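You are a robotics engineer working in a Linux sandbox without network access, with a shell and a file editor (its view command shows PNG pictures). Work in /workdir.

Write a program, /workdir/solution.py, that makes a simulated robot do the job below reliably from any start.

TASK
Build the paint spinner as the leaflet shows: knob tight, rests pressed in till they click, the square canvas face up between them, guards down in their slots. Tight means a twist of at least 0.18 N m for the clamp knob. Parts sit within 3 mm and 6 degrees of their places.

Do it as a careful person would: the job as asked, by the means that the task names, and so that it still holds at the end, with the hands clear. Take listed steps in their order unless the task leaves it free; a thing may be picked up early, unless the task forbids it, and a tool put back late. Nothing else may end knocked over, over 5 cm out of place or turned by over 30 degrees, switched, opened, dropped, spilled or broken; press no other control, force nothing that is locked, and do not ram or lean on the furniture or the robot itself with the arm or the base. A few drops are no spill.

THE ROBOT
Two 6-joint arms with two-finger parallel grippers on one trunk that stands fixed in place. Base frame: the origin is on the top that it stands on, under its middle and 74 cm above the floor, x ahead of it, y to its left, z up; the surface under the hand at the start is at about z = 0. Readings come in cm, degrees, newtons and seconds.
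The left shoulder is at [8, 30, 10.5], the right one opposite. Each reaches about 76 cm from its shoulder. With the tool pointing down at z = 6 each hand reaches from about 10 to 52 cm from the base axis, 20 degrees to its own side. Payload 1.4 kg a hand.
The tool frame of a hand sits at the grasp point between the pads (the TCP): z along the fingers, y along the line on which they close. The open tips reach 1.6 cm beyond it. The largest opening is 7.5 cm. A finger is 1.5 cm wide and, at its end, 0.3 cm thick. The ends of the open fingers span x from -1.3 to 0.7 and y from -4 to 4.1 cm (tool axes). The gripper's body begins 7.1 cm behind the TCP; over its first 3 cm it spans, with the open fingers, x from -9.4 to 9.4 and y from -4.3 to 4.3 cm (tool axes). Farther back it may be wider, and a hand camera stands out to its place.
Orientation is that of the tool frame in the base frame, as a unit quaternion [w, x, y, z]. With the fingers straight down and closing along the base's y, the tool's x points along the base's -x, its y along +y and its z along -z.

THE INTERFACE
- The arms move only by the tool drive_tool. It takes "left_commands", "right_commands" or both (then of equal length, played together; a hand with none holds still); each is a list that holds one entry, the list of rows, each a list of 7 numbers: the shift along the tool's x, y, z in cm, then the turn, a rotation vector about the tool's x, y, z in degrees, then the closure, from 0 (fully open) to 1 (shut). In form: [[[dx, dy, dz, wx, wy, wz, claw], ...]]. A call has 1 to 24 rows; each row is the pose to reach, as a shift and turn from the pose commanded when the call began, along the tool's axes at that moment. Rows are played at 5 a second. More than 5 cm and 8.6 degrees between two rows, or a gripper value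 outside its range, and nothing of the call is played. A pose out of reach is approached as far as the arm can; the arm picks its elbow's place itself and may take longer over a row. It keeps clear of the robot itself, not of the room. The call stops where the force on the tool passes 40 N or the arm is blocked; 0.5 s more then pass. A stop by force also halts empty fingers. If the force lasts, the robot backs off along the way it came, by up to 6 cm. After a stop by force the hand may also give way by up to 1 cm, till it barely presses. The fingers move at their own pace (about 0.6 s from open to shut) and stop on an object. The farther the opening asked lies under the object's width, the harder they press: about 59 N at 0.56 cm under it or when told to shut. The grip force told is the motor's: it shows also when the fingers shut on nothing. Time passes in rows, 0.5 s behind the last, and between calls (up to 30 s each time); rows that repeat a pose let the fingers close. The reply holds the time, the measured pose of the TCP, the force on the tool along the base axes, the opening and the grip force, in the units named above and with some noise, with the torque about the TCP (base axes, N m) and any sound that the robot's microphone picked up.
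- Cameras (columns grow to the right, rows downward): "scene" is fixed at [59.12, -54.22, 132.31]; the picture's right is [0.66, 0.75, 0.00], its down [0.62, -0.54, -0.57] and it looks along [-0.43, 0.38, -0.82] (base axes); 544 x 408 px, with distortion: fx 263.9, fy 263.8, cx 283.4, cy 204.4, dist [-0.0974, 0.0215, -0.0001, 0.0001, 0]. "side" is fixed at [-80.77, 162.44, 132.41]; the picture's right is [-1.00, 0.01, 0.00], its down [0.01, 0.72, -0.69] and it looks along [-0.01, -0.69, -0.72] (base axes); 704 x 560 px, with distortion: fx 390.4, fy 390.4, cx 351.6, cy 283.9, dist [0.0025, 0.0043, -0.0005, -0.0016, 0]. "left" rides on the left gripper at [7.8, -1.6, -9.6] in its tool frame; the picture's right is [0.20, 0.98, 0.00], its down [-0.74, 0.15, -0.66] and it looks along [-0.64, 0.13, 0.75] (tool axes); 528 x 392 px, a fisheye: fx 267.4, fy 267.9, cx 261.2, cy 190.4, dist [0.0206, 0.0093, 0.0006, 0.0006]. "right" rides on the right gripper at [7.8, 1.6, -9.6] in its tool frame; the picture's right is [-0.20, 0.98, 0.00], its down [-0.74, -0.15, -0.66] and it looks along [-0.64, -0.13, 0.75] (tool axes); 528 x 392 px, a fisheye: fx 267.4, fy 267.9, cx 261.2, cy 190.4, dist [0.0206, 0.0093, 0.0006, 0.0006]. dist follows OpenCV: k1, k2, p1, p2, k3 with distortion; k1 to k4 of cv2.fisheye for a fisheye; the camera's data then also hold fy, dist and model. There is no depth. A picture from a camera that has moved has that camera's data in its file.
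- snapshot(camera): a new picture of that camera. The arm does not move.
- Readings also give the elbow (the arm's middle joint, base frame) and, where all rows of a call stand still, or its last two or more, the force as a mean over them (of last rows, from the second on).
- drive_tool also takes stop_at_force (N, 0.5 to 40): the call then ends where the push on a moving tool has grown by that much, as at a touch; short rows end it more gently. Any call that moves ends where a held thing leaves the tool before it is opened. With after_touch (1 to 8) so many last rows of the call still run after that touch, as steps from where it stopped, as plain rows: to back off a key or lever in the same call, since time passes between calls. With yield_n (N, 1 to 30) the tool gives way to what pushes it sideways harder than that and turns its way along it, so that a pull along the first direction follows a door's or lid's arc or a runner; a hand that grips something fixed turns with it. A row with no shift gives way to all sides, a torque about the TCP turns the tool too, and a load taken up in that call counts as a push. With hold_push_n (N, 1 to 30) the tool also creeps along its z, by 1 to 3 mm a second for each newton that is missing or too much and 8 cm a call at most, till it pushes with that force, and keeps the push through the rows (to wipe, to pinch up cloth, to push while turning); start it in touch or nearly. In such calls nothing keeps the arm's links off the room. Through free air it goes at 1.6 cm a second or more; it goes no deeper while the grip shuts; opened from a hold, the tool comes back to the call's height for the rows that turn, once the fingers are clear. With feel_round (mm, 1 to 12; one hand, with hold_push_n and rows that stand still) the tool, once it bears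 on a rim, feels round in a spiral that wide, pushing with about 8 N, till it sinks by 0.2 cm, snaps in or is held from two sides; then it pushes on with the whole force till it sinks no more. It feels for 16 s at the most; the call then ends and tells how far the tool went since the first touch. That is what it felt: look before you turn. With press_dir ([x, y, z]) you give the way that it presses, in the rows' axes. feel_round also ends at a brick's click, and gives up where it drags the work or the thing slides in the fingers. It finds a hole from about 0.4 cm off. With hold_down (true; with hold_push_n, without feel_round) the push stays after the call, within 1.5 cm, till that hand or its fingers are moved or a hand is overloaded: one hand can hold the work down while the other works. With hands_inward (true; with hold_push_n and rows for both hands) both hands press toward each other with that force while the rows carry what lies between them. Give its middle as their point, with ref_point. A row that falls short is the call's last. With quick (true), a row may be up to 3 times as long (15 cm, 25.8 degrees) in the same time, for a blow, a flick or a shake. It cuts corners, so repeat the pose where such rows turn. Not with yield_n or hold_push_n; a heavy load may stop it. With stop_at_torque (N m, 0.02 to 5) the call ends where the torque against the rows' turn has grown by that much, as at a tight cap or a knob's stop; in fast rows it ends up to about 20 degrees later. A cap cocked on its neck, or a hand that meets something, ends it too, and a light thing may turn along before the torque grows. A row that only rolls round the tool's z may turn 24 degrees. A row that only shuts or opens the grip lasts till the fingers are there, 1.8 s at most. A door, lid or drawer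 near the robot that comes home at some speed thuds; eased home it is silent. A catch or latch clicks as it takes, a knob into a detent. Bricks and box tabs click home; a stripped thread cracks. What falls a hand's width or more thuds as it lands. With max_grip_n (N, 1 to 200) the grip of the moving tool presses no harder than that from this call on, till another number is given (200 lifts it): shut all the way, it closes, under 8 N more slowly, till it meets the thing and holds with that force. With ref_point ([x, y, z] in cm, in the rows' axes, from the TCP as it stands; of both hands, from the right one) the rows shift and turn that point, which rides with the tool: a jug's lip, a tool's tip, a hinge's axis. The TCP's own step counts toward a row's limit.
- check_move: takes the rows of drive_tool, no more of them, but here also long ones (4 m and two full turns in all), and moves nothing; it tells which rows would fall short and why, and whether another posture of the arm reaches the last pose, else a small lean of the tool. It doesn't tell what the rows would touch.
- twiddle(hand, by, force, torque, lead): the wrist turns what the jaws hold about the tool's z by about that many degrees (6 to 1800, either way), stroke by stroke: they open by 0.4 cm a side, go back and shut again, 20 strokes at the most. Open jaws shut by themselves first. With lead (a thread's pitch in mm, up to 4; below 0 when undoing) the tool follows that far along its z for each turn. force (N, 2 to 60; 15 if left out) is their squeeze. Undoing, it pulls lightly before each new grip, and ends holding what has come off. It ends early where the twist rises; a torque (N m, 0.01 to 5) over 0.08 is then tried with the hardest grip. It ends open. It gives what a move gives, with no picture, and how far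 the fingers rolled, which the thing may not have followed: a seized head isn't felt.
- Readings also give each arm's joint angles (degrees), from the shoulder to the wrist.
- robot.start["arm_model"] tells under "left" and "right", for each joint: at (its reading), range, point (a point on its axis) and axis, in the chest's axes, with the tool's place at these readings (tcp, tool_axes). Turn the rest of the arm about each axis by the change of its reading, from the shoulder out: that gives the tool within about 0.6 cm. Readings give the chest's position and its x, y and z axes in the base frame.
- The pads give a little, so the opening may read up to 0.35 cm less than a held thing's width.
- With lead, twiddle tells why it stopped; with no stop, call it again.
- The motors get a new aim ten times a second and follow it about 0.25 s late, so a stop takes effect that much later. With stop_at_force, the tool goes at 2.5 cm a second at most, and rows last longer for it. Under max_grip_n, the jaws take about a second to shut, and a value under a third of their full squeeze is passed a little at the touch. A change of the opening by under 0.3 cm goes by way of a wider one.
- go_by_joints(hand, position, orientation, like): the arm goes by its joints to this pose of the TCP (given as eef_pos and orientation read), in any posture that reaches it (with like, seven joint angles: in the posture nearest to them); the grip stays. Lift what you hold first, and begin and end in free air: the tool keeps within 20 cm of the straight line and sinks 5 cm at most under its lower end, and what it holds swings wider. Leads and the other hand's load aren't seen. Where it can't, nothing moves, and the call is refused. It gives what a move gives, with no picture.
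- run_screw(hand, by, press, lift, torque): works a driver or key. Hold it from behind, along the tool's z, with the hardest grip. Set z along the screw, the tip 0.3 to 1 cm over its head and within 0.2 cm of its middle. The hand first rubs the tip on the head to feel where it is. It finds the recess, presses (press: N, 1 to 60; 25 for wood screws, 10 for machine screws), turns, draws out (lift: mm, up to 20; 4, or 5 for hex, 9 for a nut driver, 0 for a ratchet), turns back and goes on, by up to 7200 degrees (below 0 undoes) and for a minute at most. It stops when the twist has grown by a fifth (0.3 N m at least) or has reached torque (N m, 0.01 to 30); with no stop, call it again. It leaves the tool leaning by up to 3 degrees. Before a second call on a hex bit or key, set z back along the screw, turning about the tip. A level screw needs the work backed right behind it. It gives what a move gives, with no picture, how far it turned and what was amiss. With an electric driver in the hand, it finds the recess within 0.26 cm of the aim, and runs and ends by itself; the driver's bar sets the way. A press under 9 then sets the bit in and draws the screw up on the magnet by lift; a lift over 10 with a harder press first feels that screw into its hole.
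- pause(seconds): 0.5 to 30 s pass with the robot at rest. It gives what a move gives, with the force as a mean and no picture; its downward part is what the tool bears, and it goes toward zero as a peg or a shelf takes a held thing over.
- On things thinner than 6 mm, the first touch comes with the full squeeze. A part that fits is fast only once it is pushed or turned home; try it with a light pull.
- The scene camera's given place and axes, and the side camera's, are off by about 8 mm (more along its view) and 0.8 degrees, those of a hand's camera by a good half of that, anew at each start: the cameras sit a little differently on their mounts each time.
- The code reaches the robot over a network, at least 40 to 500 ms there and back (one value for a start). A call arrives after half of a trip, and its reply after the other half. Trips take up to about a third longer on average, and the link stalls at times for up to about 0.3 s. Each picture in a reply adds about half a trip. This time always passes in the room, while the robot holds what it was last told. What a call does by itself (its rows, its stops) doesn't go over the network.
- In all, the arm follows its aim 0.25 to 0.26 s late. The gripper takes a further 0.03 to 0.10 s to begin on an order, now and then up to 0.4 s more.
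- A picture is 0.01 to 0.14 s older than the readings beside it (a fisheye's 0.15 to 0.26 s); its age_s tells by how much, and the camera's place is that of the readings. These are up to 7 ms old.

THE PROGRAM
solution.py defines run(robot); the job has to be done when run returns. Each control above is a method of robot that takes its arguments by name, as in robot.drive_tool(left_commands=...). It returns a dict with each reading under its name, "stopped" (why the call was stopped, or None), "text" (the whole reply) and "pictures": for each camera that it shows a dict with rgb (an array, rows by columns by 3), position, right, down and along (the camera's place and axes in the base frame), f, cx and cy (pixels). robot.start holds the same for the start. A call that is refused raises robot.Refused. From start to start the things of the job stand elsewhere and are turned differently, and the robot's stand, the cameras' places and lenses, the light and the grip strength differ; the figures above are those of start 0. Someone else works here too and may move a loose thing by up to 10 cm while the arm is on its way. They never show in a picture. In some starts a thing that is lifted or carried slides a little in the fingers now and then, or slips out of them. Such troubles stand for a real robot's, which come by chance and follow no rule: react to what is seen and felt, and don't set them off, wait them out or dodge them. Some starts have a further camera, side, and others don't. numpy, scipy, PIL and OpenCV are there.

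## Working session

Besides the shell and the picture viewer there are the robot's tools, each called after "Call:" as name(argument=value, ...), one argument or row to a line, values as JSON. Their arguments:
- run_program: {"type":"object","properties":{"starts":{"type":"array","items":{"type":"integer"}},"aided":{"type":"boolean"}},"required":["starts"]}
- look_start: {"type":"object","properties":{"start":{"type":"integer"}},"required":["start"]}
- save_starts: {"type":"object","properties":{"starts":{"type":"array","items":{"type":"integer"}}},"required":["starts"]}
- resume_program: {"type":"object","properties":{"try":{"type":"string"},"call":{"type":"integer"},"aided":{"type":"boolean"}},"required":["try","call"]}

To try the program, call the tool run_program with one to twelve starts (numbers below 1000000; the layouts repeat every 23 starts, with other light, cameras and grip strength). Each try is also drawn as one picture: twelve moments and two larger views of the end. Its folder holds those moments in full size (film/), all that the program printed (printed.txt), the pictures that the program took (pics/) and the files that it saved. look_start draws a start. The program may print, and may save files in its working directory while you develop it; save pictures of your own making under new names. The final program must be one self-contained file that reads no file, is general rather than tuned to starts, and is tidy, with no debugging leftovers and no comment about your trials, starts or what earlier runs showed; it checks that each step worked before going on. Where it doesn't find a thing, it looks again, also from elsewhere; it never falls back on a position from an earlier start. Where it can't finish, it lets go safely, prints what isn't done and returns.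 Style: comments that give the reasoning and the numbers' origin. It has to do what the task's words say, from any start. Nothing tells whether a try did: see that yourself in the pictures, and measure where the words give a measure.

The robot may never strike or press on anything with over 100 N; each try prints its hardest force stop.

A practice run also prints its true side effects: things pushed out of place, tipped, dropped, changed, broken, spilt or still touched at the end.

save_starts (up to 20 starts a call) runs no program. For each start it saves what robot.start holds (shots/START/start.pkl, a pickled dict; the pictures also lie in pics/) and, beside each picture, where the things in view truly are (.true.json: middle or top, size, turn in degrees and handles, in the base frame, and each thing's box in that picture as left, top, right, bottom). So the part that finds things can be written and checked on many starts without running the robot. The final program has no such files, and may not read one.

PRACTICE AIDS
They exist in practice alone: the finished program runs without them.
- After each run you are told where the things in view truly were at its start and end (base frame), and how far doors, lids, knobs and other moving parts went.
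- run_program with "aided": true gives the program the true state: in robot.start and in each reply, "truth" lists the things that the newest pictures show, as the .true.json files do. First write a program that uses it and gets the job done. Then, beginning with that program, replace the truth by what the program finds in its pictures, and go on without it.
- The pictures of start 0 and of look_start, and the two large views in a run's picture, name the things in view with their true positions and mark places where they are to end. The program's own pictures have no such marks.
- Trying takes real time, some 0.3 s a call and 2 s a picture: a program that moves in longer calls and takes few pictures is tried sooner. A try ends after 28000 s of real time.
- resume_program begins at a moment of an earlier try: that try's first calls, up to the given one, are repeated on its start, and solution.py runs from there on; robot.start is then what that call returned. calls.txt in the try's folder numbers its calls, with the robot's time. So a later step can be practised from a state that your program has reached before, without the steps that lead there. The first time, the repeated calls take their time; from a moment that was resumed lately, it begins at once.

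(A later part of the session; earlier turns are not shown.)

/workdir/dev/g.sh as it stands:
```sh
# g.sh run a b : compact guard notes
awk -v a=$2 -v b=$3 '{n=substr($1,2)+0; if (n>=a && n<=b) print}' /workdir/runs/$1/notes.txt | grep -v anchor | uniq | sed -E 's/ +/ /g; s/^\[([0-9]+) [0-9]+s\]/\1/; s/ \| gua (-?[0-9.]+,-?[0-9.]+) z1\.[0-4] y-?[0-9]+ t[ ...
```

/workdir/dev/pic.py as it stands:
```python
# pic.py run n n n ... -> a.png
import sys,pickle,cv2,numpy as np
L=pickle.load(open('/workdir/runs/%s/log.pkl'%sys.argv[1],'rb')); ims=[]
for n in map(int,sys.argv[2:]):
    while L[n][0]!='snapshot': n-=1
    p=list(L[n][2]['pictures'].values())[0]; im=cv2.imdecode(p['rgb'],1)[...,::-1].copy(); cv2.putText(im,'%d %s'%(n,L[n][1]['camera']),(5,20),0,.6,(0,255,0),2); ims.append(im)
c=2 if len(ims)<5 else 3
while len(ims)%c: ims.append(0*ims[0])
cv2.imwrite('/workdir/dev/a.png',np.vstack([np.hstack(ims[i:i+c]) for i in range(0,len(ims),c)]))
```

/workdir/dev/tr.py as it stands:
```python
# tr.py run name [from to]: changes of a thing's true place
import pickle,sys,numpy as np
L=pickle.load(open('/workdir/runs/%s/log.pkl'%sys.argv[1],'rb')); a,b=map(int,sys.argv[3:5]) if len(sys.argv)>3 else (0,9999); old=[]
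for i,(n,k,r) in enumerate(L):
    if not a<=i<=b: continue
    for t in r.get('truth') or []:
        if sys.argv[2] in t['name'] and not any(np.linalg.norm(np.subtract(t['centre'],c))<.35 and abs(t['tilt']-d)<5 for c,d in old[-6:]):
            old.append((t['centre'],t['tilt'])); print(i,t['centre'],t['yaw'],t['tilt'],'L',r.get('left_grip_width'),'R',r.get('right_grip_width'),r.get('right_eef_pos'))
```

```bash
cd /workdir && cat dev/src/40_parts.py; cat dev/lib.py
```

```text
# --------------------------------------------------------------- the parts

def ramp(value, low, high):
    return np.clip((value - low) / (high - low), 0, 1)


# How much a colour is like a part's, from r = ln(red / green), b = ln(blue / green) and the
# brightness. The limits lie between the part under glare and the wood of bench and board.
WOOD = np.array([0.14, -0.25])
TINTS = {
    "wood": lambda r, b, light: ramp(np.hypot(r - WOOD[0], 0.8 * (b - WOOD[1] + 0.03)), 0.14, 0.09),
    "red": lambda r, b, light: ramp(np.minimum(r + 2 * b, r - 2.5 * b), 0.02, 0.18),
    "orange": lambda r, b, light: ramp(np.minimum(r + 0.5 * b - 0.15, -b - 0.12), 0, 0.12),
    "yellow": lambda r, b, light: ramp(np.minimum(-b - r - 0.22, 4 * r), 0, 0.22),
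    "blue": lambda r, b, light: ramp(np.minimum(b, 0.25 - r), 0.15, 0.28),
    "teal": lambda r, b, light: ramp(-r - 2 * np.abs(b + 0.05), 0.08, 0.25),
    "pale": lambda r, b, light: ramp(np.abs(b - r + 0.04), 0.22, 0.1) * ramp(light, 50, 90),
    "brown": lambda r, b, light: ramp(r, 0.19, 0.27) * ramp(np.abs(r + b + 0.1), 0.35, 0.25),
    "white": lambda r, b, light: ramp(b - r, -0.22, -0.08) * ramp(light, 110, 170),
    "black": lambda r, b, light: ramp(b - r, -0.28, -0.14) * ramp(b - r, 0.2, 0.08) * ramp(light, 160, 120),
    "dark": lambda r, b, light: ramp(light + 150 * (r - b).clip(0), 200, 80),
    "any": lambda r, b, light: np.ones_like(light)}


def ring(radius, z, x=0.0):
    angles = np.linspace(0, 2 * np.pi, 28, endpoint=False)
    return np.c_[np.cos(angles), np.sin(angles), 0 * angles] * radius / np.cos(np.pi / 28) + [x, 0, z]


def lathe(*profile):
    return np.vstack([ring(radius, z) for radius, z in profile])


class Kind:
    """A kind of part. Its origin is the middle of its body's underside; `size` is that body's and
    `pins` are (radius, from, to) of what stands out along z. It is recognised by the outline of
    convex `pieces` of one tint, with `holes` as (rim, the way that it faces in z). It stands at
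    one of the `levels`: mostly on the bench, or 1.2 cm higher on the board or on one of the arms."""

    def __init__(self, name, count, size, tint, pieces, holes=(), pins=(), turns=None, reversible=False,
                 levels=(0, 1.2)):
        self.name, self.count, self.size, self.tint = name, count, np.array(size), tint
        self.pieces, self.holes, self.pins = pieces, holes, pins
        self.turns, self.reversible, self.levels = turns, reversible, levels
        self.is_round = turns is None
        self.middle = self.size[2] / 2 * UP

    def outline(self, eye):
        """Points along the outline as seen from `eye` (all in the part's frame), the outline's
        direction there, with the part on its right, and whether it is that of a hole."""
        along = unit(self.middle - eye)
        right = unit(np.cross(along, [0.01, 0.02, 1]))
        axes = np.array([right, np.cross(along, right), along])

        def flat(points):
            p = (points - eye) @ axes.T
            return (p[:, :2] / np.maximum(p[:, 2:], 0.5)).astype(np.float32)

        shapes = self.pieces + [rim for rim, way in self.holes if way * unit(eye - rim[0])[2] > 0.3]
        hulls = [shape[cv2.convexHull(flat(shape), returnPoints=False)[:, 0]] for shape in shapes]
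        found = []
        for number, hull in enumerate(hulls):
            is_hole = number >= len(self.pieces)
            sides = np.roll(hull, -1, 0) - hull
            counts = np.maximum(np.ceil(norm(sides) / 0.5), 3 if len(hull) < 9 else 1).astype(int)
            side = np.repeat(np.arange(len(hull)), counts)
            share = (np.arange(len(side)) - (np.cumsum(counts) - counts)[side] + 0.5) / counts[side]
            points = hull[side] + share[:, None] * sides[side]
            keep = np.ones(len(points), bool)
            for other in [] if is_hole else hulls[:number] + hulls[number + 1:len(self.pieces)]:
                corners = flat(other)
                edges, offsets = unit(np.roll(corners, -1, 0) - corners), flat(points)[:, None] - corners
                keep &= (edges[:, 0] * offsets[..., 1] - edges[:, 1] * offsets[..., 0]).min(1) < -0.002
            found.append(np.c_[points, unit(sides[side]) * (-1 if is_hole else 1), np.full(len(side), is_hole)][keep])
        found = np.vstack(found)
        return found[:, :3], found[:, 3:6], found[:, 6] > 0

    def balls(self):
        """The part as balls (x, y, z, radius), for keeping it clear while it is carried."""
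        radius = np.clip(self.size.min() / 2, 0.2, 0.8)
        reach = self.size / 2 - radius
        centres = grid(*[np.linspace(-r, r, int(np.ceil(r / 1.3)) + 1) for r in reach])
        if self.is_round:
            centres[:, :2] = unit(centres[:, :2]) * reach[0]
        pins = [(0, 0, z, r) for r, low, high in self.pins for z in (low + r, high - r)]
        return np.array([(*(centre + self.middle), radius) for centre in centres] + pins)

    def resting(self, points, yaws, slants):
        """Poses of a round part that has its middle over points of the ground and its axis slanted toward the yaws."""
        hull = lathe(*[(radius, z) for radius, *ends in [(self.size[0] / 2, 0, self.size[2]), *self.pins] for z in ends])
        poses = turn(2, yaws) @ turn(1, slants) @ shift(-self.middle)
        return shift(points - place(poses, hull)[..., 2:].min(-2) * UP) @ poses

    def turned_over(self, pose):
        return pose @ shift(2 * self.middle) @ turn(0, 180)


class Sheet(Kind):
    """A thin plate: besides its outline, both borders of each narrow face that looks at the camera count."""

    def outline(self, eye):
        half, found = self.size / 2, []
        for axis, way, side in itertools.product((0, 2), (-1, 1), (-1, 1)):
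            if way * (eye - self.middle)[axis] > half[axis] + 1 or side * eye[1] > 0:
                # The corners are rounded, so the last 1.2 cm of each edge are left out.
                along = np.eye(3)[2 - axis]
                steps = np.arange(1.2 - half @ along, half @ along - 1.2, 0.4)
                points = self.middle + half * (way * np.eye(3)[axis] + [0, side, 0]) + np.outer(steps, along)
                found.append(np.c_[points, np.outer(np.sign(np.cross(along, points - eye) @ [0, side, 0]), along)])
        # Right before the camera, an edge may lie too many pixels off to be found.
        found = np.vstack(found)
        found = found[norm(found[:, :3] - eye) > 5]
        return found[:, :3], found[:, 3:], np.zeros(len(found), bool)


# Heights of the parts' undersides in the finished spinner, the stud's top and pitch, and the parts'
# sizes, all as measured in close pictures from the hands.
HUB_Z, ARM_Z, KNOB_Z, CANVAS_Z = 2.85, 6.45, 7.65, 9.25
STUD_TOP, PITCH = 9.05, 0.125
HOLE_AT = 6.96
END_HOLES = [(ring(0.32, 1.2, x), 1) for x in (-HOLE_AT, HOLE_AT)]
ARM_ENDS = [grid([1.35 * s, 8.4 * s], [-1.3, 1.3], [0, 1.2]) for s in (-1, 1)]
BEARING = Kind("bearing", 2, (2.6, 2.6, 0.8), "red", [ring(1.08, 0.8)], [(ring(0.762, 0.8), 1)], reversible=True)
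SPACER = Kind("spacer", 1, (1.75, 1.75, 1.4), "yellow", [lathe((0.87, 0), (0.87, 1.4))],
              [(ring(0.545, 1.4), 1)], reversible=True)
HUB = Kind("hub", 1, (4, 4, 3.6), "pale", [ring(2, 3.6), lathe((0.4, 3.6), (0.4, 6.1))], pins=[(0.4, 3.6, 6.2)])
# Its sides mirror the bench, so it is told by its top. From close by, its whole outline counts.
HUB_BODY = Kind("hub", 1, HUB.size, "any", [lathe((2, 0), (2, 3.6)), HUB.pieces[1]])
BLACK_ARM = Kind("black arm", 1, (16.8, 2.6, 1.2), "black", ARM_ENDS + [grid([-1.35, 1.35], [-1.3, 1.3], [0, 0.6])],
                 END_HOLES + [(ring(0.44, 0.6), 1)], turns=2)
ORANGE_ARM = Kind("orange arm", 1, (16.8, 2.6, 1.2), "orange",
                  ARM_ENDS + [grid([-1.35, 1.35], [-1.3, 1.3], [0.6, 1.2])], END_HOLES + [(ring(0.44, 1.2), 1)], turns=2)
KNOB = Kind("knob", 1, (3.15, 3.15, 1.9), "blue", [lathe((1.57, 0), (1.57, 1.68), (1.33, 1.9))], [(ring(0.45, 0), -1)])
REST = Kind("rest", 4, (2.8, 2.8, 1.6), "yellow", [lathe((1.4, 0), (1.4, 1.6)), lathe((0.5, 1.6), (0.5, 2.1), (0.27, 2.8))],
            pins=[(0.3, -0.9, 0), (0.5, 1.6, 2.8)])
CANVAS = Kind("canvas", 1, (12.7, 12.7, 1.8), "teal", [grid([-6.35, 6.35], [-6.35, 6.35], [0, 1.8])], turns=4,
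              levels=[3.3])
GUARD = Kind("guard", 4, (21.6, 0.4, 13), "white", [grid([-10.3, 10.3], [-0.2, 0.2], [13])], turns=2, levels=[1])
# In the stand a guard is told by its bright top edge. Once it is free, its whole outline counts.
GUARD_FACE = Sheet("guard", 4, GUARD.size, "any", [grid([-10.8, 10.8], [-0.2, 0.2], [0, 13])], turns=2)
GUARD_CORNERS = grid([-10.8, 10.8], [0], [0])
BOARD = Kind("board", 1, (17.5, 17.5, 1.2), "brown", [grid([-8.73, 8.73], [-8.73, 8.73], [0, 1.2])], turns=4, levels=[0])
POSTS = Kind("posts", 1, (2 * BASE_HALF, 2 * BASE_HALF, 2 * POST_TOP), "dark",
             [grid(*[[POST_INNER, BASE_HALF]] * 2, [TRAY_Z, POST_TOP]) * [*corner, 1] for corner in grid([-1, 1], [-1, 1])], turns=4)
KINDS = [GUARD, CANVAS, BOARD, ORANGE_ARM, BLACK_ARM, HUB, REST, KNOB, BEARING, SPACER]


def close_up(kind):
    return {GUARD: GUARD_FACE, HUB: HUB_BODY}.get(kind, kind)


def trace(kind, pose, view, reach, screens=()):
    """Looks for the part's edges within `reach` pixels of where `pose` puts them. Returns the
    outline's points, their normals in the picture, how far out the edges lie, how well each one
    fits, and the share of the outline that shows."""
    eye = place(inverse(pose), view.eye)
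    face = kind.turned_over(np.eye(4)) if kind.reversible and eye[2] < kind.middle[2] else np.eye(4)
    points, directions, is_hole = kind.outline(place(face, eye))
    points, directions = place(face, points), directions @ face[:3, :3].T
    keep = view.shows(place(pose, points))
    for solid in screens:
        keep &= ~solid.hides(view.eye, place(pose, points))
    if keep.sum() < 8:
        return None
    points, directions, is_hole = points[keep], directions[keep], is_hole[keep, None]
    at = view.pixels(place(pose, points))
    tangents = unit(view.pixels(place(pose, points + 0.01 * directions)) - at)
    normals = np.c_[tangents[:, 1], -tangents[:, 0]]
    # Profiles across the outline in quarter pixels; a side's colour is taken 1.5 px off the edge.
    steps = np.arange(-int(4 * reach) - 6, int(4 * reach) + 7) / 4
    colours = sample(view.smooth, at[:, None] + steps[:, None] * normals[:, None]).astype(np.float32) / 64
    like, light = view.likeness(kind.tint, colours), colours.mean(2) + 20
    if kind is BEARING:
        # Its red seal lies between steel rings that may be dark or glaring, so only redness counts.
        colours = colours @ np.array([[1], [-1.7], [0.7]], np.float32) * 2
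    slope = (4 * norm(ndimage.gaussian_filter1d(colours, 2.5, axis=1, order=1, mode="nearest"))
             / light.mean(1, keepdims=True))[:, 6:-6]
    drop = np.clip(like[:, :-12] - like[:, 12:], 0, 1)
    darker = ramp(light[:, :-12] / light[:, 12:], 1.03, 1.3)
    expected = np.maximum(drop, np.where(is_hole, darker * (kind is not BEARING), 0.4 * like[:, :-12]))
    steps, rows = steps[6:-6], np.arange(len(points))
    best = (np.sqrt(slope) * (0.2 + expected) * (1 - 0.5 * (steps / reach) ** 2)).argmax(1)
    # The tint tells which edge it is, and the steepest slope nearby where exactly that lies.
    best = np.where(np.abs(steps - steps[best, None]) <= 1, slope, 0).argmax(1)
    merit = ramp(slope[rows, best], 0.01, 0.06) * (0.15 + 0.85 * ramp(expected[rows, best], 0, 0.6))
    return points, normals, steps[best], merit, keep.mean()


def fit_part(kind, pose, views, spread, reaches=(5, 3, 2), screens=()):
    """Moves a part's outline onto its edges in one or more pictures. `spread` says how far it may be
    from `pose`: cm along and degrees about its own axes. Returns the pose, and from 0 to 1 how well
    it fits. Of several cameras each may be off by its `doubt`, and blur may swell an outline."""
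    start, slips = pose, np.zeros((len(views), 4))
    prior = np.r_[spread, np.ravel([[view.doubt if len(views) > 1 else 1e-3] * 3 + [0.3] for view in views])]
    about = shift(kind.middle)
    for reach in (*reaches, 0):
        moved = np.r_[untwist(inverse(start @ about) @ pose @ about), slips.ravel()]
        information, gradient = np.diag(prior ** -2), moved / prior ** 2
        score, weight = 0.0, 1e-6
        for i, view in enumerate(views):
            seen = shift(slips[i, :3]) @ pose
            traced = trace(kind, seen, view, reach or 2.5, screens)
            if traced is None:
                continue
            points, normals, offsets, merit, shown = traced
            score += shown * np.mean(merit / (1 + (offsets / 1.2) ** 4))
            weight += shown
            moves = view.pixels(place(seen, points + 0.01 * np.eye(4, 3)[:, None]))
            pulls = ((moves[:3] - moves[3]) * normals).sum(2).T / 0.01
            jac = np.zeros((len(points), len(prior)))
            jac[:, :6] = np.c_[pulls, np.radians(np.cross(points - kind.middle, pulls))]
            jac[:, 6 + 4 * i:10 + 4 * i] = np.c_[pulls @ pose[:3, :3].T, np.ones(len(points))]
            misses, noise = offsets - slips[i, 3], 0.3 * max(reach, 1)
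            trust = merit / (noise ** 2 + 0.36 * misses ** 2)
            information += jac.T @ (jac * trust[:, None])
            gradient -= jac.T @ (misses * trust)
        if reach:
            step = -np.linalg.solve(information, gradient)
            pose = pose @ about @ twist(step[:6]) @ inverse(about)
            slips += step[6:].reshape(-1, 4)
    return pose, score / weight - 0.015 * np.sum((moved / prior)[6:] ** 2) / (4 * len(views) + 1)


def around(pose, reach):
    """A pose, and eight more `reach` cm around it."""
    return shift(grid([0, -reach, reach], [0, -reach, reach], [0])) @ pose


def along(pose, step, count):
    """A pose, and others that lie up to `count` steps along its x axis."""
    return pose @ shift(np.outer(sorted(range(-count, count + 1), key=abs), [step, 0, 0]))


def best_of(kind, starts, views, spread, screens, enough=1.0):
    """The fit from the first of some poses or, unless that scores `enough`, a clearly better one from another."""
    fits = []
    for start in starts:
        fits.append(fit_part(kind, start, views, spread, (8, 5, 3, 2), screens))
        if fits[0][1] > enough:
            break
    return max(fits, key=lambda fit: fit[1] - 0.05 * min(norm((fit[0] - starts[0])[:3, 3]), 0.8))


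PLAN_SCALE = 3


def plan_of(views, tint, xs, ys, z, screens=()):
    """How much the ground at height z has a tint, as the mean of the pictures that show it."""
    points = grid(xs, ys, [z])
    total, weights = np.zeros(len(points)), np.full(len(points), 5.0)
    for view in views:
        near = np.flatnonzero(norm(points - view.eye) < min(60, 2.2 * (view.eye[2] - z)))
        near = near[view.shows(points[near])]
        for solid in screens:
            near = near[~solid.hides(view.eye, points[near])]
        columns, rows = np.round(view.pixels(points[near])).astype(int).T
        weight = np.minimum(view.focal[0] / norm(points[near] - view.eye), 12) ** 2
        total[near] += weight * view.likeness(tint, view.smooth[rows, columns] / np.float32(64))
        weights[near] += weight
    return (total / weights).reshape(len(xs), -1).astype(np.float32), weights.reshape(len(xs), -1) > 6


def likely_places(kind, views, low, high, count, screens=(), taken=()):
    """Upright poses outside the solids `taken` at which the pictures show a patch of the part's tint
    and size, best first."""
    xs, ys = (np.arange(a, b, 1 / PLAN_SCALE) for a, b in zip(low, high))
    half = np.abs(kind.pieces[0][:, :2]).max(0)
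    span = np.arange(-int((norm(half) + 1.3) * PLAN_SCALE), int((norm(half) + 1.3) * PLAN_SCALE) + 1) / PLAN_SCALE
    options, responses = [], []
    for level in kind.levels:
        plan = plan_of(views, kind.tint, xs, ys, level + kind.pieces[0][:, 2].mean(), screens)[0]
        for yaw in [0] if kind.is_round else np.arange(0, 360 / kind.turns, 2 if kind is GUARD else 4):
            body = Solid(turn(2, yaw), [*half, 9], kind.is_round)
            gap = body.distance(grid(span, span, [0])).reshape(len(span), -1)
            inside, around = gap < 0.05, (gap > 0.5) & (gap < 1.3)
            stencil = inside / inside.sum() - around / around.sum()
            responses.append(cv2.filter2D(plan, -1, stencil, borderType=cv2.BORDER_REPLICATE))
            options.append((level, yaw))
    best, which = np.max(responses, 0), np.argmax(responses, 0)
    for solid in taken:
        best[solid.distance(grid(xs, ys, [solid.pose[2, 3]])).reshape(best.shape) < 0.4] = 0
    poses = []
    while len(poses) < count and best.max() > 0.03:
        i, j = np.unravel_index(best.argmax(), best.shape)
        level, yaw = options[which[i, j]]
        poses.append(upright([xs[i], ys[j], level], yaw))
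        best[Solid(poses[-1], [*half, 9]).distance(grid(xs, ys, [0])).reshape(best.shape) < 1.2] = 0
    return poses

import glob,pickle,sys,time
exec(compile(''.join(open(f).read() for f in sorted(glob.glob('/workdir/dev/src/*.py'))),'/workdir/dev/all.py','exec'))
open('/workdir/dev/all.py','w').write(''.join(open(f).read() for f in sorted(glob.glob('/workdir/dev/src/*.py'))))
np.set_printoptions(precision=2,suppress=True,linewidth=170)
def note(*a): print(*a)
class _R: pass
def load_views(path):
    D=pickle.load(open(path+'/views.pkl','rb')); st=pickle.load(open('/workdir/shots/3/start.pkl','rb')); r=_R(); r.start=st
    arms={h:Arm(r,h,{}) for h in SIDE}; V=[]
    for d in D['views']:
        a=arms[d['hand']]; a.errors=d['errors']; a.width=d['width']
        v=View(dict(st['pictures'][d['hand']],rgb=cv2.imdecode(d['rgb'],1)),a,d['q']); v.tag=d['tag']; V.append(v)
    for a in arms.values(): a.colour_cast=measure_colour_cast([v for v in V if v.arm is a][:8],D['base'])
    D['V']=V; del D['views']; return D
def mosaic(ims,n,path='/workdir/dev/a.png'):
    h=max(i.shape[0] for i in ims); w=max(i.shape[1] for i in ims); R=(len(ims)+n-1)//n
    M=np.zeros((R*h,n*w,3),np.uint8)
    for k,i in enumerate(ims): M[k//n*h:k//n*h+i.shape[0],k%n*w:k%n*w+i.shape[1]]=i if i.ndim==3 else i[...,None]
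    cv2.imwrite(path,M[...,::-1])
def crop(v,p,half,size,img=None):
    c=v.pixels(np.array(p,float)) if len(p)==3 else np.array(p,float); s=size/(2*half)
    M=np.array([[s,0,size/2-s*c[0]],[0,s,size/2-s*c[1]]]); return cv2.warpAffine(v.rgb if img is None else img,M,(size,size),flags=cv2.INTER_CUBIC),M
def rect(v,p,half,size):
    "upright perspective crop centred on p; half in cm"
    d=unit(p-v.eye); r=unit(np.cross(d,UP)); dn=np.cross(d,r); a=np.linspace(-half,half,size)
    P=p+a[None,:,None]*r+a[:,None,None]*dn; px=v.pixels(P).astype(np.float32)
    def to(X):
        X=np.asarray(X,float)-v.eye; X=X*(norm(p-v.eye)/(X@d))[...,None]; return np.stack([X@r,X@dn],-1)/half*(size-1)/2+(size-1)/2
    return cv2.remap(v.rgb,px[...,0],px[...,1],cv2.INTER_CUBIC),to
SURVEYS=['runs/007_start0','runs/007_start3']+sorted(glob.glob('runs/008_*'))
TN={'bearing':'ball bearing','spacer':'brass spacer','hub':'spinner hub','black arm':'black spinner arm','orange arm':'orange spinner arm','knob':'clamp knob','rest':'canvas rest','canvas':'square canvas','guard':'splash guard'}
def true_pose(D,k,t): return D['W']@upright(t['centre'],t['yaw'])@shift(-k.middle-UP*{'hub':1.3,'rest':.15}.get(k.name,0))
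def draw(k,P,v,half=None,size=200,reach=2.5):
    im,to=rect(v,place(P,k.pieces[0].mean(0)*[0,0,1]),half or k.size.max()*.55+1.2,size); tr=trace(k,P,v,reach)
    if tr:
        for p,m in zip(to(place(P,tr[0])),tr[3]): cv2.circle(im,tuple((p*8).round().astype(int)),5,(int(255*(1-m)),int(255*m),255*int(m<.5)),-1,cv2.LINE_AA,3)
    return im
def wire(im,to,S,col=(0,255,0)):
    if S.is_round: E=[(a,b) for z in (-1,1) for R in [ring(S.half[0],z*S.half[2])] for a,b in zip(R,np.roll(R,1,0))]
    else:
        C=grid([-1,1],[-1,1],[-1,1]); E=[(a*S.half,b*S.half) for a in C for b in C if (b-a).sum()==2 and np.abs(b-a).sum()==2]
    for a,b in E:
        p=to(place(S.pose,np.linspace(a,b,8))); cv2.polylines(im,[np.clip(p*8,-1e5,1e5).round().astype(np.int32)],False,col,1,cv2.LINE_AA,3)
def bench_of(D):
    r=_R(); r.start=pickle.load(open('/workdir/shots/3/start.pkl','rb')); b=Bench(r); b.base=D['base']
    for a in b.arms:
        o=[v.arm for v in D['V'] if v.arm.hand==a.hand][0]; a.errors=o.errors; a.colour_cast=o.colour_cast
    b.add_base(); return b
def against_truth(b,W,truth):
    out=[]
    for t in b.things:
        k=t.kind; d=[(place(t.pose,k.middle+UP*{'hub':1.3,'rest':.15}.get(k.name,0))-place(W,np.array(u['centre'])),u['tilt']) for u in truth.get(TN.get(k.name,'spinner parts board'),[])]
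        d=min(d,key=lambda x:norm(x[0])) if d else (np.ones(3)*9,0)
        if k is not BOARD and (5>norm(d[0])>.65 or norm(d[0])>7 or abs(d[0][2])>.3 or abs(d[1]-tilt(t.pose))>4 or not t.is_sure): out.append('%s %.2f %s tilt %d/%d'%(k.name,t.score,d[0].round(1),tilt(t.pose),d[1]))
    return '; '.join(out+['NO '+k.name for k in KINDS if sum(t.kind is k for t in b.things)<k.count])
def why(b,arm,tools,opening,ignore=()):
    import collections
    q=arm.joints_for(tools.reshape(-1,4,4)); ok=room_in_joints(q)>2; C=collections.Counter(joints=int((~ok).sum())); best=(-99,)
    for i in np.flatnonzero(ok):
        c,r=arm.balls(q[i],opening,NO_LOAD); tot=float(arm.clearance(q[i],opening,NO_LOAD,('clutter','other arm',*ignore)))
        g={n:(s.distance(c)-r) for n,s in b.solids.items() if not n.startswith(('clutter',*ignore))}; n=min(g,key=lambda n:g[n].min())
        key='ok' if tot>.05 else 'wrist' if tot==-99 else 'own' if tot<g[n].min()-1e-6 else n[:8]+':%.1f'%r[g[n].argmin()]
        C[key]+=1
        if tot>best[0]: best=(round(tot,2),key,n,int(i),q[i].round())
    return C.most_common(7),best
def closeups(kinds=None,pat='*'):
    r=_R(); r.start=pickle.load(open('/workdir/shots/3/start.pkl','rb'))
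    for f in sorted(glob.glob('/workdir/dev/data/%s.pkl'%pat)):
        for c in pickle.load(open(f,'rb')):
            if kinds and c['kind'] not in kinds: continue
            c['run']=f[18:-4]; c['k']=k=[k for k in KINDS if k.name==c['kind']][0]; c['V']=[]
            for d in c['views']:
                a=Arm(r,d['hand'],{}); a.errors,a.colour_cast,a.width,a.q=d['errors'],d['cast'],d['width'],d['q']
                v=View(dict(d['pic'],rgb=cv2.imdecode(d['pic']['rgb'],1)),a,d['q']); v.pose,v.doubt=d['pose'],d['doubt']; c['V'].append(v)
            c['true']=true_pose(c,k,c['t']) if c['t'] else None
            yield c
def fits(pat,who=None,kind=None):
    r=_R(); r.start=pickle.load(open('/workdir/shots/3/start.pkl','rb'))
    def arm(hand,q,width,errors):
        a=Arm(r,hand,{}); a.q,a.width,a.errors=q,width,errors; return a
    for f in sorted(glob.glob('/workdir/dev/fits/%s.pkl'%pat)):
        for c in pickle.load(open(f,'rb')):
            if who and c['who'] not in who or kind and c['kind'] not in kind: continue
            V=[]
            for d in c['views']:
                a=arm(d['hand'],d['q'],d['width'],d['errors']); a.colour_cast=d['cast']
                v=View(dict(rgb=cv2.imdecode(d['png'],1),f=d['focal'][0],fy=d['focal'][1],cx=d['centre'][0],cy=d['centre'][1],dist=d['lens'][3::-1]),a,d['q']); v.pose,v.doubt=d['pose'],d['doubt']; V.append(v)
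            c['views']=V; c['screens']=[Solid(*s) if len(s)==3 else arm(*s) for s in c['screens']]; c['kind']=k=globals()[c['kind']]; c['true']=None
            if c['tbase']:
                W=c['base']@inverse(upright([*c['tbase']['centre'][:2],0],c['tbase']['yaw']+90)); c['centre']=k.middle+UP*{'hub':1.3,'rest':.15}.get(k.name,0)
                T=[(place(W,np.array(t['centre'])),t['tilt']) for t in c['truth'] if t['name']==TN[k.name]]
                if T: c['true'],c['tilt']=min(T,key=lambda t:norm(t[0]-place(c['pose'],c['centre'])))
            yield c
def load_state(path,n=3):
    class U(pickle.Unpickler):
        def persistent_load(s,k): return None if k=='REC' else globals()[k]
    _,truth,b,more=U(open(path,'rb')).load(); b.truth=truth; return b
def rel(*a): return ''
tell=sense=rel
def run_views(run,b,a,z):
    "views of a run's log (calls a..z) rebuilt with the arms of state b; no replay"
    L=pickle.load(open('/workdir/runs/%s/log.pkl'%run,'rb')); V={}; w={}
    for i,(n,k,r) in enumerate(L[:z+1]):
        for h in SIDE: w[h]=r.get(h+'_grip_width',w.get(h))
        if n=='snapshot' and i>=a:
            arm=b.left if k['camera']=='left' else b.right; p=r['pictures'][arm.hand]; p=dict(p,rgb=cv2.imdecode(p['rgb'],1)); keep=arm.width; arm.width=w[arm.hand]
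            V[i]=v=arm.view_of(p,joints_of(arm.hand,pose_of_picture(p)@inverse(arm.read_mount))); v.n=i; v.truth=r.get('truth'); arm.width=keep
    return V
def state(run,n=9999):
    import re
    m=max(int(re.findall(r'\d+',f)[-1]) for f in glob.glob('/workdir/runs/%s/state*.pkl'%run) if int(re.findall(r'\d+',f)[-1])<=n)
    b=load_state('/workdir/runs/%s/state%d.pkl'%(run,m)); return b[2] if isinstance(b,tuple) else b
```

```bash
cd /workdir/dev && python3 pic.py 028_start123 595 604 605 608 609 618
```

```text
(no output)
```

View /workdir/dev/a.png

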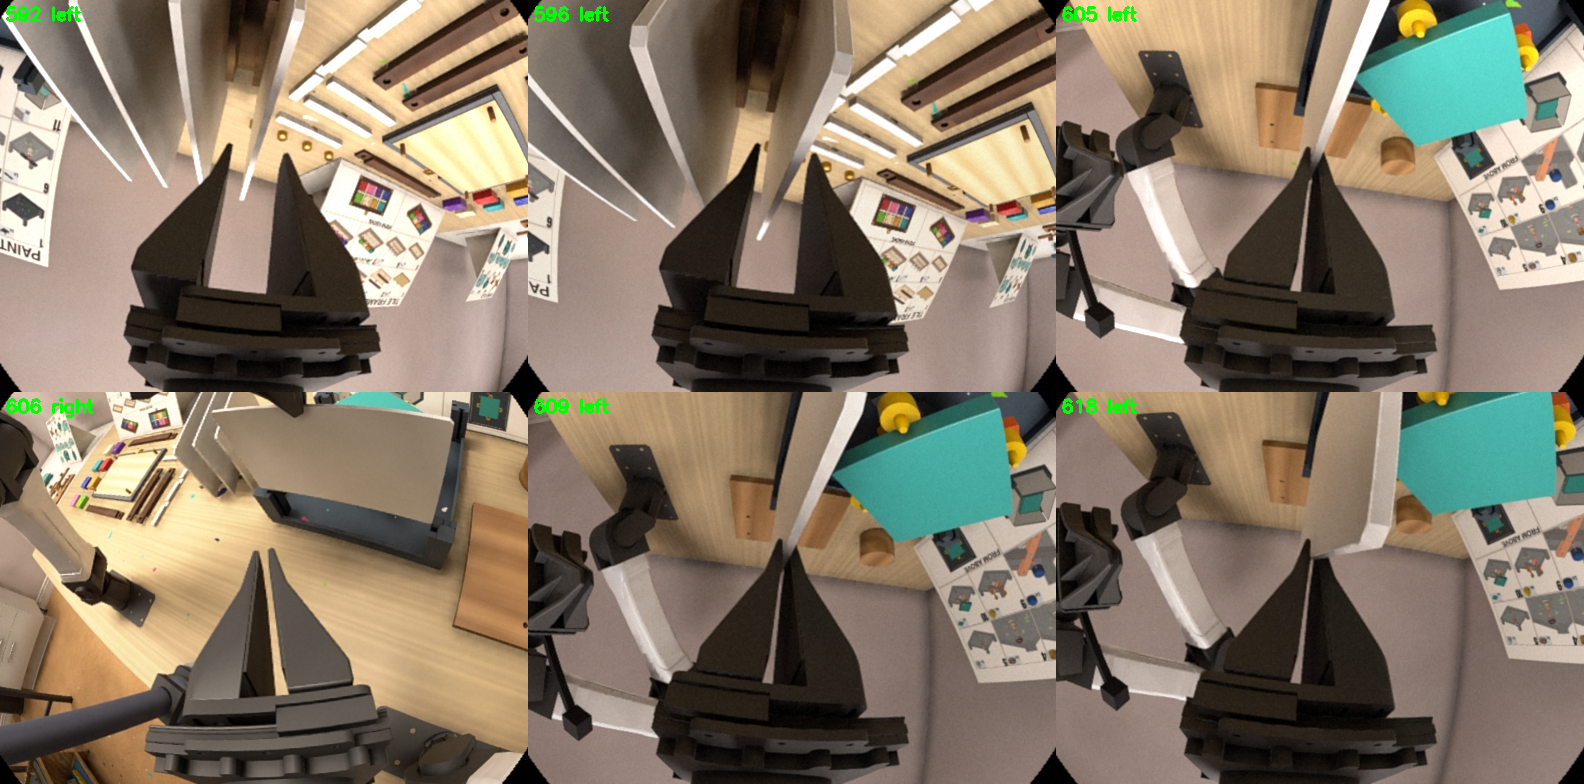

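```bash
cd /workdir/dev && grep -n "== guard\|TROUBLE\|done guard\|done canvas\|BASE MOVED" ../runs/028_start126/notes.txt | cut -c1-160; sh g.sh 028_start126 655 750 | head -90
```

```text
361:[638 1567s] CHECKPOINT done canvas
363:[638 1567s] == guard 100 right 0.2 [ 0.41  0.   -0.91] [-0.46  0.   12.09] 2.6 (0.00 -11.80 1.30 t0.0 y-0.0)
420:[718 1756s] BASE MOVED [ 1.   -0.37  0.18  0.2   0.22  3.4 ]
454:[745 1812s] TROUBLE Trouble('the guard does not go into its slots') 
457:[760 1851s] == guard 101 right 0.23 [ 0.41  0.   -0.91] [-0.46  0.   12.09] 2.6 (0.00 -11.80 1.30 t0.0 y-0.0)
503:[806 1958s] CHECKPOINT done guard 1
505:[806 1958s] == guard 103 left 2.14 [ 0.81  0.   -0.59] [-3.55  0.   11.79] 2.6 (-11.80 0.00 1.30 t0.0 y-90.0)
569:[874 2110s] CHECKPOINT done guard 2
571:[874 2110s] == guard 100 left 6.55 [ 0.98  0.   -0.21] [-9.78  0.   11.27] 2.6 (11.80 0.00 1.30 t0.0 y-90.0)
573:[877 2122s] TROUBLE Lost('the guard is no longer where it was') 
577:[907 2200s] == guard 104 right 0.43 [ 0.5   0.   -0.87] [-0.43  0.   12.06] 2.6 (0.00 11.80 1.30 t0.0 y-0.0)
637:[1008 2431s] TROUBLE Trouble('the guard does not go into its slots') 
643:[1027 2475s] == guard 104 left 6.47 [ 0.98  0.   -0.21] [-9.78  0.   11.27] 2.6 (11.80 0.00 1.30 t0.0 y-90.0)
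645:[1030 2490s] TROUBLE Lost('the guard is no longer where it was') 
652:[1059 2562s] TROUBLE Trouble('no hand can bring a guard to a free slot') 
653:[1059 2562s] CHECKPOINT done guard 3
657 held guard 0.32 [-0.23 0.26 0.19 0.19 2.32 -0.66] (-1.27 -11.74 9.88 t2.7 y-2.1) | gua -1.2,-12.0 z7.4 y-2 t1
663 held guard 0.31 [-1.8 0.14 0.24 0.15 8.7 -0.98] (-1.76 -11.60 8.68 t7.7 y-1.2) | gua -1.4,-11.9 z4.8 y0 t8
666 slide 5.55 (0.83 -11.99 7.34 t1.5 y-0.3) F3,0,4 | gua -1.1,-12.0 z2.7 y-1 t15
666 lag [0.23 0.75] F3,0,4 
667 lag [-0.04 0.16] F5,-1,4 
668 slide 4.75 (0.89 -11.86 6.55 t1.7 y-0.1) F4,0,6
668 lag [0.19 0.82] F4,0,6
669 lag [0.17 0.8 ] F6,0,6
672 held guard 0.31 [-2.89 0.51 0.43 -0.75 10.39 -2.15] (-3.95 -11.06 9.61 t12.1 y-2.3) | gua -3.4,-11.7 z3.3 y0 t23
676 held guard 0.29 [-0.34 0.02 0.05 -0.56 -4.1 0.77] (0.09 -11.81 8.59 t3.9 y1.6) | gua -0.3,-12.6 z3.9 y2 t12
679 slide 5.55 (0.29 -11.88 7.43 t1.1 y0.2) F-3,-1,10 | gua -0.0,-12.9 z2.4 y1 t15
679 lag [0.36 0.8 ] F-3,-1,10 
680 lag [0.29 0.94] F-3,-1,9 
684 held guard 0.33 [-2.19 0.31 0.73 0.12 13.13 -1.4 ] (-2.06 -11.52 10.25 t12.9 y-0.9) | gua -0.3,-12.8 z4.1 y2 t17
690 held guard 0.33 [-2.29 0.78 0.44 -0.28 8.26 -2.69] (-2.45 -10.52 9.00 t11.0 y-2.9) | gua -0.0,-12.8 z3.1 y2 t15
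695 slide 5.55 (0.54 -12.09 7.61 t2.4 y-0.2) F-12,-1,12 | gua 0.1,-13.4 z2.4 y3 t17
695 lag [0.4 1.12] F-12,-1,12 
696 lag [0.35 1.52] F3,-1,1 
699 held guard 0.25 [ 0.15 0.22 0.11 0.54 -7.28 -0.74] (1.05 -11.80 10.05 t9.7 y-0.7) | gua -0.1,-13.3 z4.4 y2 t19
705 held guard 0.3 [-1.57 0.09 0.45 1.08 8.88 0.47] (-1.42 -11.92 8.96 t4.9 y0.6) | gua -0.4,-13.4 z2.4 y4 t24
710 slide 5.55 (-0.01 -11.74 7.36 t0.8 y0.1) F-15,-1,19 | gua 0.3,-13.3 z2.4 y3 t18
710 lag [0.35 0.67] F-15,-1,19 
711 lag [-0.43 -1.12] F2,0,2 
712 slide 4.75 (-0.46 -11.60 5.74 t0.8 y0.4) F-2,-1,6 | gua -0.3,-13.5 z-0.1 y2 t19
712 lag [-0.17 -0.45] F-2,-1,6 
714 held guard 0.32 [ 0.3 0.01 -0.28 1.42 -6.52 0.37] (-0.40 -11.59 5.47 t6.0 y0.7) | gua -0.2,-13.5 z-0.1 y2 t19
718 BASE MOVED [ 1. -0.37 0.18 0.2 0.22 3.4 ]
718 held guard 0.26 [ 2.13 0.16 0.15 0.62 2.01 -0.37] (-1.20 -10.71 9.65 t3.1 y-3.8) | gua -1.4,-13.2 z3.0 y2 t23
721 held guard 0.23 [-0.2 0.12 0.06 -0.23 1.76 0.27] (-0.02 -11.84 8.44 t2.2 y0.0) | gua 0.1,-14.3 z1.7 y4 t24
725 slide 5.55 (0.01 -11.56 6.83 t0.2 y0.2) F0,0,1 | gua 0.1,-14.2 z0.4 y4 t22
725 lag [ 0.01 -0.05] F0,0,1 
726 slide 4.75 (0.32 -11.83 6.18 t0.7 y0.1) F1,-1,2 | gua 0.4,-14.5 z-0.1 y4 t21
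726 lag [0.05 0.2 ] F1,-1,2 
728 held guard 0.33 [-0.06 -0.14 0.3 1.17 12.53 0.41] (0.38 -12.19 6.48 t11.9 y0.6) | gua 0.4,-14.5 z-0.1 y4 t21
731 held guard 0.24 [ 0.16 0.24 0.24 0.79 -5.9 0.53] (0.35 -11.96 11.59 t6.5 y0.7) | gua 0.2,-14.3 z4.7 y4 t21
737 held guard 0.32 [-4.31 0.11 0.19 1.72 13.34 -0.56] (-4.11 -11.60 8.57 t13.4 y-1.0) | gua -0.3,-14.0 z2.5 y2 t16
740 slide 5.55 (-0.11 -11.80 6.92 t0.5 y-0.1) F0,0,1 | gua 3.1,-14.0 z3.9 y3 t7
740 lag [0.09 0.06] F0,0,1 
741 slide 4.75 (-0.15 -11.78 6.12 t0.6 y-0.1) F0,0,1 | gua 3.1,-13.9 z3.1 y3 t7
741 lag [0.11 0.05] F0,0,1 
743 held guard 0.4 [ 1.82 0.21 0.1 0.82 5.14 -0.11] (1.80 -11.38 6.20 t5.8 y-0.1) | gua 3.1,-13.9 z3.1 y3 t7
745 TROUBLE Trouble('the guard does not go into its slots') 
```

```bash
cd /workdir/dev && cat > t50.py <<'E'
# first 'held guard' after each 'gripped': estimated z - true z
import glob,re
for f in sorted(glob.glob('/workdir/runs/02[3458]_*/notes.txt')):
    L=open(f).read().split('\n'); out=[]; first=False
    for l in L:
        if '== guard' in l: first=True; hd=l
        if first and ' held guard' in l:
            first=False
            m=re.search(r'held guard (\S+) .*\((\S+) (\S+) (\S+) t(\S+)',l); sc,x,y,z,t=map(float,m.groups())
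            T=[tuple(map(float,g)) for g in re.findall(r'gua (\S+),(\S+) z(\S+) y\S+ t(\d+)',l)]
            if not T: out.append('?'); continue
            tx,ty,tz,tt=min(T,key=lambda g:(g[0]-x)**2+(g[1]-y)**2)
            out.append('%s s%.2f dz%.1f t%d/%d'%(l.split()[0][1:],sc,tz-z,t,tt))
    if out: print(f[14:-10],' | '.join(out))
E
python3 t50.py; python3 tr.py 028_start126 guard 640 657 | awk '{print}' | grep -v " 7.5\]\| 2.0\]" | cut -c1-200
```

```text
023_start31 92 s0.55 dz-0.1 t2/1 | 199 s0.63 dz-0.1 t0/1 | 235 s0.60 dz-0.1 t1/1
023_start39 111 s0.67 dz-0.1 t0/0 | 139 s0.45 dz-0.9 t4/5 | 176 s0.62 dz-0.7 t3/3
023_start41 100 s0.64 dz-0.2 t0/1 | 136 s0.50 dz-0.2 t1/1 | 177 s0.23 dz-0.3 t1/1
023_start48 105 s0.60 dz-0.2 t0/1 | 133 s0.51 dz-0.1 t1/1 | 209 s0.57 dz-0.1 t0/1 | 259 s0.46 dz-0.1 t0/2
023_start53 120 s0.53 dz-0.2 t0/1 | 191 s0.51 dz-0.3 t2/1 | 294 s0.47 dz-0.2 t7/4
023_start56 90 s0.63 dz-0.1 t0/0 | 127 s0.51 dz-0.3 t0/1 | 165 s0.36 dz-0.2 t1/0
024_start70 661 s0.70 dz-0.2 t1/2 | 695 s0.58 dz0.0 t0/0 | 739 s0.55 dz-0.5 t0/1 | 795 s0.65 dz-0.1 t0/1
025_start102 667 s0.51 dz-0.4 t0/2 | 706 s0.63 dz-0.3 t3/4 | 745 s0.68 dz-0.5 t2/3 | 783 s0.64 dz-0.4 t2/2
025_start104 762 s0.58 dz-0.2 t1/2 | 803 s0.57 dz-0.4 t2/2 | 846 s0.67 dz-0.4 t2/2 | 916 s0.51 dz-0.0 t1/1
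025_start107 627 s0.53 dz-0.5 t3/4 | 664 s0.60 dz-0.1 t2/3 | 704 s0.60 dz-0.3 t1/1 | 785 s0.65 dz-0.8 t2/3
025_start92 833 s0.56 dz-0.3 t6/6 | 915 s0.59 dz-0.7 t4/5
025_start99 677 s0.33 dz-0.6 t0/1
028_start116 645 s0.70 dz-0.4 t2/2 | 676 s0.61 dz-0.1 t0/0 | 710 s0.59 dz-0.2 t1/1 | 756 s0.64 dz-0.3 t0/1
028_start117 681 s0.51 dz-0.4 t0/0 | 739 s0.50 dz-0.5 t1/1 | 772 s0.62 dz-0.4 t2/2 | 808 s0.63 dz-0.2 t0/1
028_start118 666 s0.66 dz-0.4 t1/1 | 697 s0.62 dz-0.0 t0/1 | 739 s0.42 dz-1.2 t0/2 | 796 s0.56 dz0.0 t0/1
028_start120 630 s0.65 dz-0.1 t0/0 | 661 s0.55 dz-0.6 t1/2
028_start123 606 s0.37 dz-1.9 t1/1 | 768 s0.60 dz-0.3 t1/1
028_start126 657 s0.32 dz-2.5 t2/1 | 774 s0.58 dz-0.4 t1/1 | 820 s0.44 dz-0.6 t2/3 | 923 s0.47 dz-0.3 t1/1
028_start135 764 s0.53 dz-0.0 t0/1 | 798 s0.55 dz-0.1 t0/0 | 832 s0.57 dz-0.3 t1/0 | 872 s0.48 dz0.1 t0/1 | 912 s0.56 dz-0.0 t0/1 | 1030 s0.64 dz-0.1 t0/0 | 1068 s0.58 dz-0.1 t1/1
028_start137 635 s0.62 dz-0.4 t1/2 | 670 s0.60 dz-0.3 t1/2 | 708 s0.42 dz-0.1 t1/1 | 835 s0.62 dz-0.2 t1/2
652 [43.2, -7.9, 10.4] 12.0 1 L 0.53 R 0.3 [42.86, -7.93, 18.29]
653 [37.9, -39.5, 14.2] -1.0 1 L 0.53 R 0.3 [37.73, -39.52, 21.97]
```

```bash
cd /workdir/dev && sh g.sh 028_start126 907 1010 | head -70; echo; sh g.sh 028_start123 752 800 | head -30
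```

```text
907 measure guard 141 0.18 [ 3.48 -0.6 0.04 -3.39 0.17 -1.78]
907 guards (4, 3, 2) (1, 3, 2) 1
907 == guard 104 right 0.43 [ 0.5 0. -0.87] [-0.43 0. 12.06] 2.6 (0.00 11.80 1.30 t0.0 y-0.0)
910 sight guard 0.59 [0.34 0.09 0.01]
912 sight guard 0.6 [-0.06 -0.13 -0.08]
914 sight guard 0.58 [0.07 0.05 0.02]
916 sight guard 0.6 [ 0.06 -0.04 -0.04]
917 gripped 0.35 [-0.05 -0. -0.13 -0. -0.11 -0. ]
923 held guard 0.47 [-0.56 0.09 0.18 -0.01 1.15 0.29] (-0.58 11.89 10.12 t1.4 y0.2) | gua -0.1,11.8 z9.8 y-1 t1
929 held guard 0.47 [ 0.16 0.31 -0.22 1.14 -0.37 0.47] (0.41 12.50 8.37 t4.6 y0.1) | gua 0.4,12.1 z8.1 y-1 t5
934 slide 5.55 (0.68 12.14 7.37 t5.1 y-1.5) F-1,6,9 | gua 0.7,12.1 z6.9 y-1 t7
934 lag [0.27 0.77] F-1,6,9 
935 lag [0.21 0.58] F2,6,4 
938 held guard 0.51 [-0.04 0.21 -0. 1.14 -0.54 0.23] (-0.93 11.47 9.12 t3.4 y-1.2) | gua -0.6,11.2 z9.1 y-2 t3
944 held guard 0.4 [ 0.58 -0.1 0.43 -2.88 -2.28 0.28] (0.71 11.79 8.97 t8.4 y2.3) | gua 0.6,12.4 z8.6 y0 t8
949 slide 5.55 (0.37 11.78 7.41 t3.9 y0.0) F-3,0,13 | gua 0.3,11.3 z6.6 y-3 t4
949 lag [0.34 0.79] F-3,0,13 
950 lag [0.03 0.85] F2,0,7 
954 held guard 0.35 [-0.42 0.09 0.26 -0.63 1.62 -0.32] (-2.52 11.20 8.94 t3.3 y0.0) | gua -1.8,10.7 z8.0 y-2 t2
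960 held guard 0.44 [ 0.01 -0.11 -0.06 -0.62 -1.08 -0.27] (0.50 12.09 8.47 t2.1 y-0.4) | gua 0.8,11.6 z7.6 y-2 t3
965 slide 5.55 (0.47 11.84 7.59 t3.3 y-0.4) F-3,0,12 | gua 0.9,11.5 z6.6 y-2 t5 | gua 3.3,14.6 z6.2 y13 t89
965 lag [0.46 1.02] F-3,0,12 
966 lag [0.05 1.04] F1,2,7 
969 held guard 0.32 [-0.19 0.19 0.16 0.62 1.28 -0.58] (-2.36 11.27 8.83 t3.6 y-0.8) | gua -1.4,10.6 z7.7 y-2 t2
975 held guard 0.45 [ 0.35 -0.15 -0.27 0.13 -1.44 0.07] (0.54 11.87 8.23 t2.5 y0.0) | gua 0.8,11.3 z7.4 y-1 t3 | gua 3.5,14.5 z2.1 y14 t86
980 slide 5.55 (0.55 11.91 7.53 t2.5 y-0.7) F-4,-1,14 | gua 0.6,11.3 z6.7 y-2 t4 | gua 3.2,14.5 z6.4 y14 t89
980 lag [0.42 0.96] F-4,-1,14 
981 lag [0.11 1.02] F1,2,10 
986 held guard 0.47 [ 0.2 -0.34 -0.37 -0.75 -0.13 -0.1 ] (-1.92 10.80 8.28 t3.3 y-0.1) | gua -1.5,10.7 z7.8 y-1 t2
990 held guard 0.5 [ 0. -0.17 0.03 -0.86 0.16 0.24] (0.09 11.47 8.55 t0.9 y0.3) | gua 0.3,11.4 z8.4 y-1 t2
993 slide 5.55 (1.32 12.21 7.44 t2.8 y-0.3) F-1,0,5 | gua 1.4,11.7 z6.9 y-2 t5 | gua 3.2,14.5 z6.5 y14 t89
993 lag [0.19 0.99] F-1,0,5 
994 lag [0.03 1.26] F3,1,3 
997 held guard 0.5 [ 0. -0.04 -0.01 -0.07 -0.19 0.22] (0.44 11.44 9.32 t0.8 y-0.0) | gua 0.5,11.3 z9.1 y-2 t3
1002 held guard 0.54 [-0.06 0.1 -0.07 1.78 0.26 0.05] (0.05 12.18 8.26 t1.6 y-0.0) | gua 0.3,12.0 z8.2 y-2 t3
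1005 slide 5.55 (1.11 11.73 7.37 t2.4 y-0.4) F0,0,6 | gua 1.2,11.9 z6.9 y-2 t3 | gua 3.2,14.6 z6.5 y13 t89
1005 lag [0.09 0.96] F0,0,6 
1006 lag [0.01 1.17] F1,-1,2 
1008 TROUBLE Trouble('the guard does not go into its slots') 

752 guard 0.11 0.13 0.10 0.20
752 measure guard 100 0.62 [-0.08 0.04 0.02 0.09 -0.22 -0.1 ]
752 measure guard 103 0.62 [ 0.04 -0.1 0.03 -0.15 -0.18 -0.31]
752 measure guard 141 0.22 [-0.36 0.4 0.13 1.54 0.03 0.01]
752 guards (4, 5, 6) (1, 3, 2) 3
752 == guard 141 left 0.61 [ 0.5 0. -0.87] [-2.03 0. 12.06] 2.6 (-11.80 0.00 1.30 t0.0 y-90.0)
757 sight guard 0.66 [-0.56 0.65 -0.16]
760 sight guard 0.68 [ 0.16 0.11 -0.13]
761 gripped 0.35 [ 0.16 -0. -0.03 -0. 0.16 -0. ]
768 held guard 0.6 [-0.15 -0.09 0.16 0.12 0.45 0. ] (-11.34 0.41 9.89 t1.0 y-89.3) | gua -8.8,6.2 z9.6 y-103 t1
774 held guard 0.56 [-0.21 0.01 0.33 -0.3 0.66 0.13] (-11.77 0.14 8.88 t0.6 y-90.2) | gua -9.0,6.0 z8.4 y-104 t1
776 slide 5.55 (-11.85 -0.03 6.79 t0.5 y-90.0) F3,-4,1 | gua -9.2,5.8 z6.2 y-104 t0
776 lag [-0.07 -0.05] F3,-4,1 
777 slide 4.75 (-11.81 0.04 6.03 t0.5 y-89.9) F3,-4,1 | gua -9.2,5.9 z5.5 y-104 t0
777 lag [-0.03 -0.01] F3,-4,1 
779 held guard 0.6 [ 0.03 -0.01 -0.36 0.23 0.01 -0.07] (-11.83 -0.06 5.70 t0.3 y-90.0) | gua -9.2,5.9 z5.5 y-104 t0
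780 lag [-0.06 0.02] F3,-4,1 
782 held guard 0.6 [-0.01 -0.02 -0.11 -0.1 0.23 -0. ] (-11.84 0.01 4.31 t0.1 y-89.7) | gua -9.1,6.0 z4.1 y-104 t1
783 lag [0.53 1.03] F0,-1,10 
784 lag [0.41 1.03] F1,-3,8 
787 held guard 0.62 [-1.04 0.03 0.02 0.17 4.77 -0.06] (-11.94 0.81 9.55 t4.0 y-90.1) | gua -9.2,6.3 z8.8 y-104 t4
792 held guard 0.61 [-0.13 0. 0.22 -0.11 0.46 0.04] (-11.83 0.04 8.68 t0.4 y-90.0) | gua -9.1,6.0 z8.3 y-104 t0
794 slide 5.55 (-11.91 -0.07 6.86 t0.5 y-90.1) F2,-2,0 | gua -9.2,5.9 z6.3 y-104 t1
794 lag [0. 0.02] F2,-2,0 
795 slide 4.75 (-11.84 -0.10 6.04 t0.4 y-90.1) F3,-3,1 | gua -9.2,5.9 z5.5 y-104 t1
795 lag [-0.03 0. ] F3,-3,1 
797 held guard 0.6 [ 0.05 0.01 -0.27 0.09 0. -0.02] (-11.84 -0.14 5.76 t0.3 y-90.1) | gua -9.2,5.9 z5.5 y-104 t1
798 lag [-0.05 -0.06] F3,-3,1 
800 held guard 0.61 [-0. -0. -0.09 -0.11 0.08 0.03] (-11.78 -0.04 4.32 t0.1 y-89.9) | gua -9.0,6.0 z4.2 y-104 t1
```

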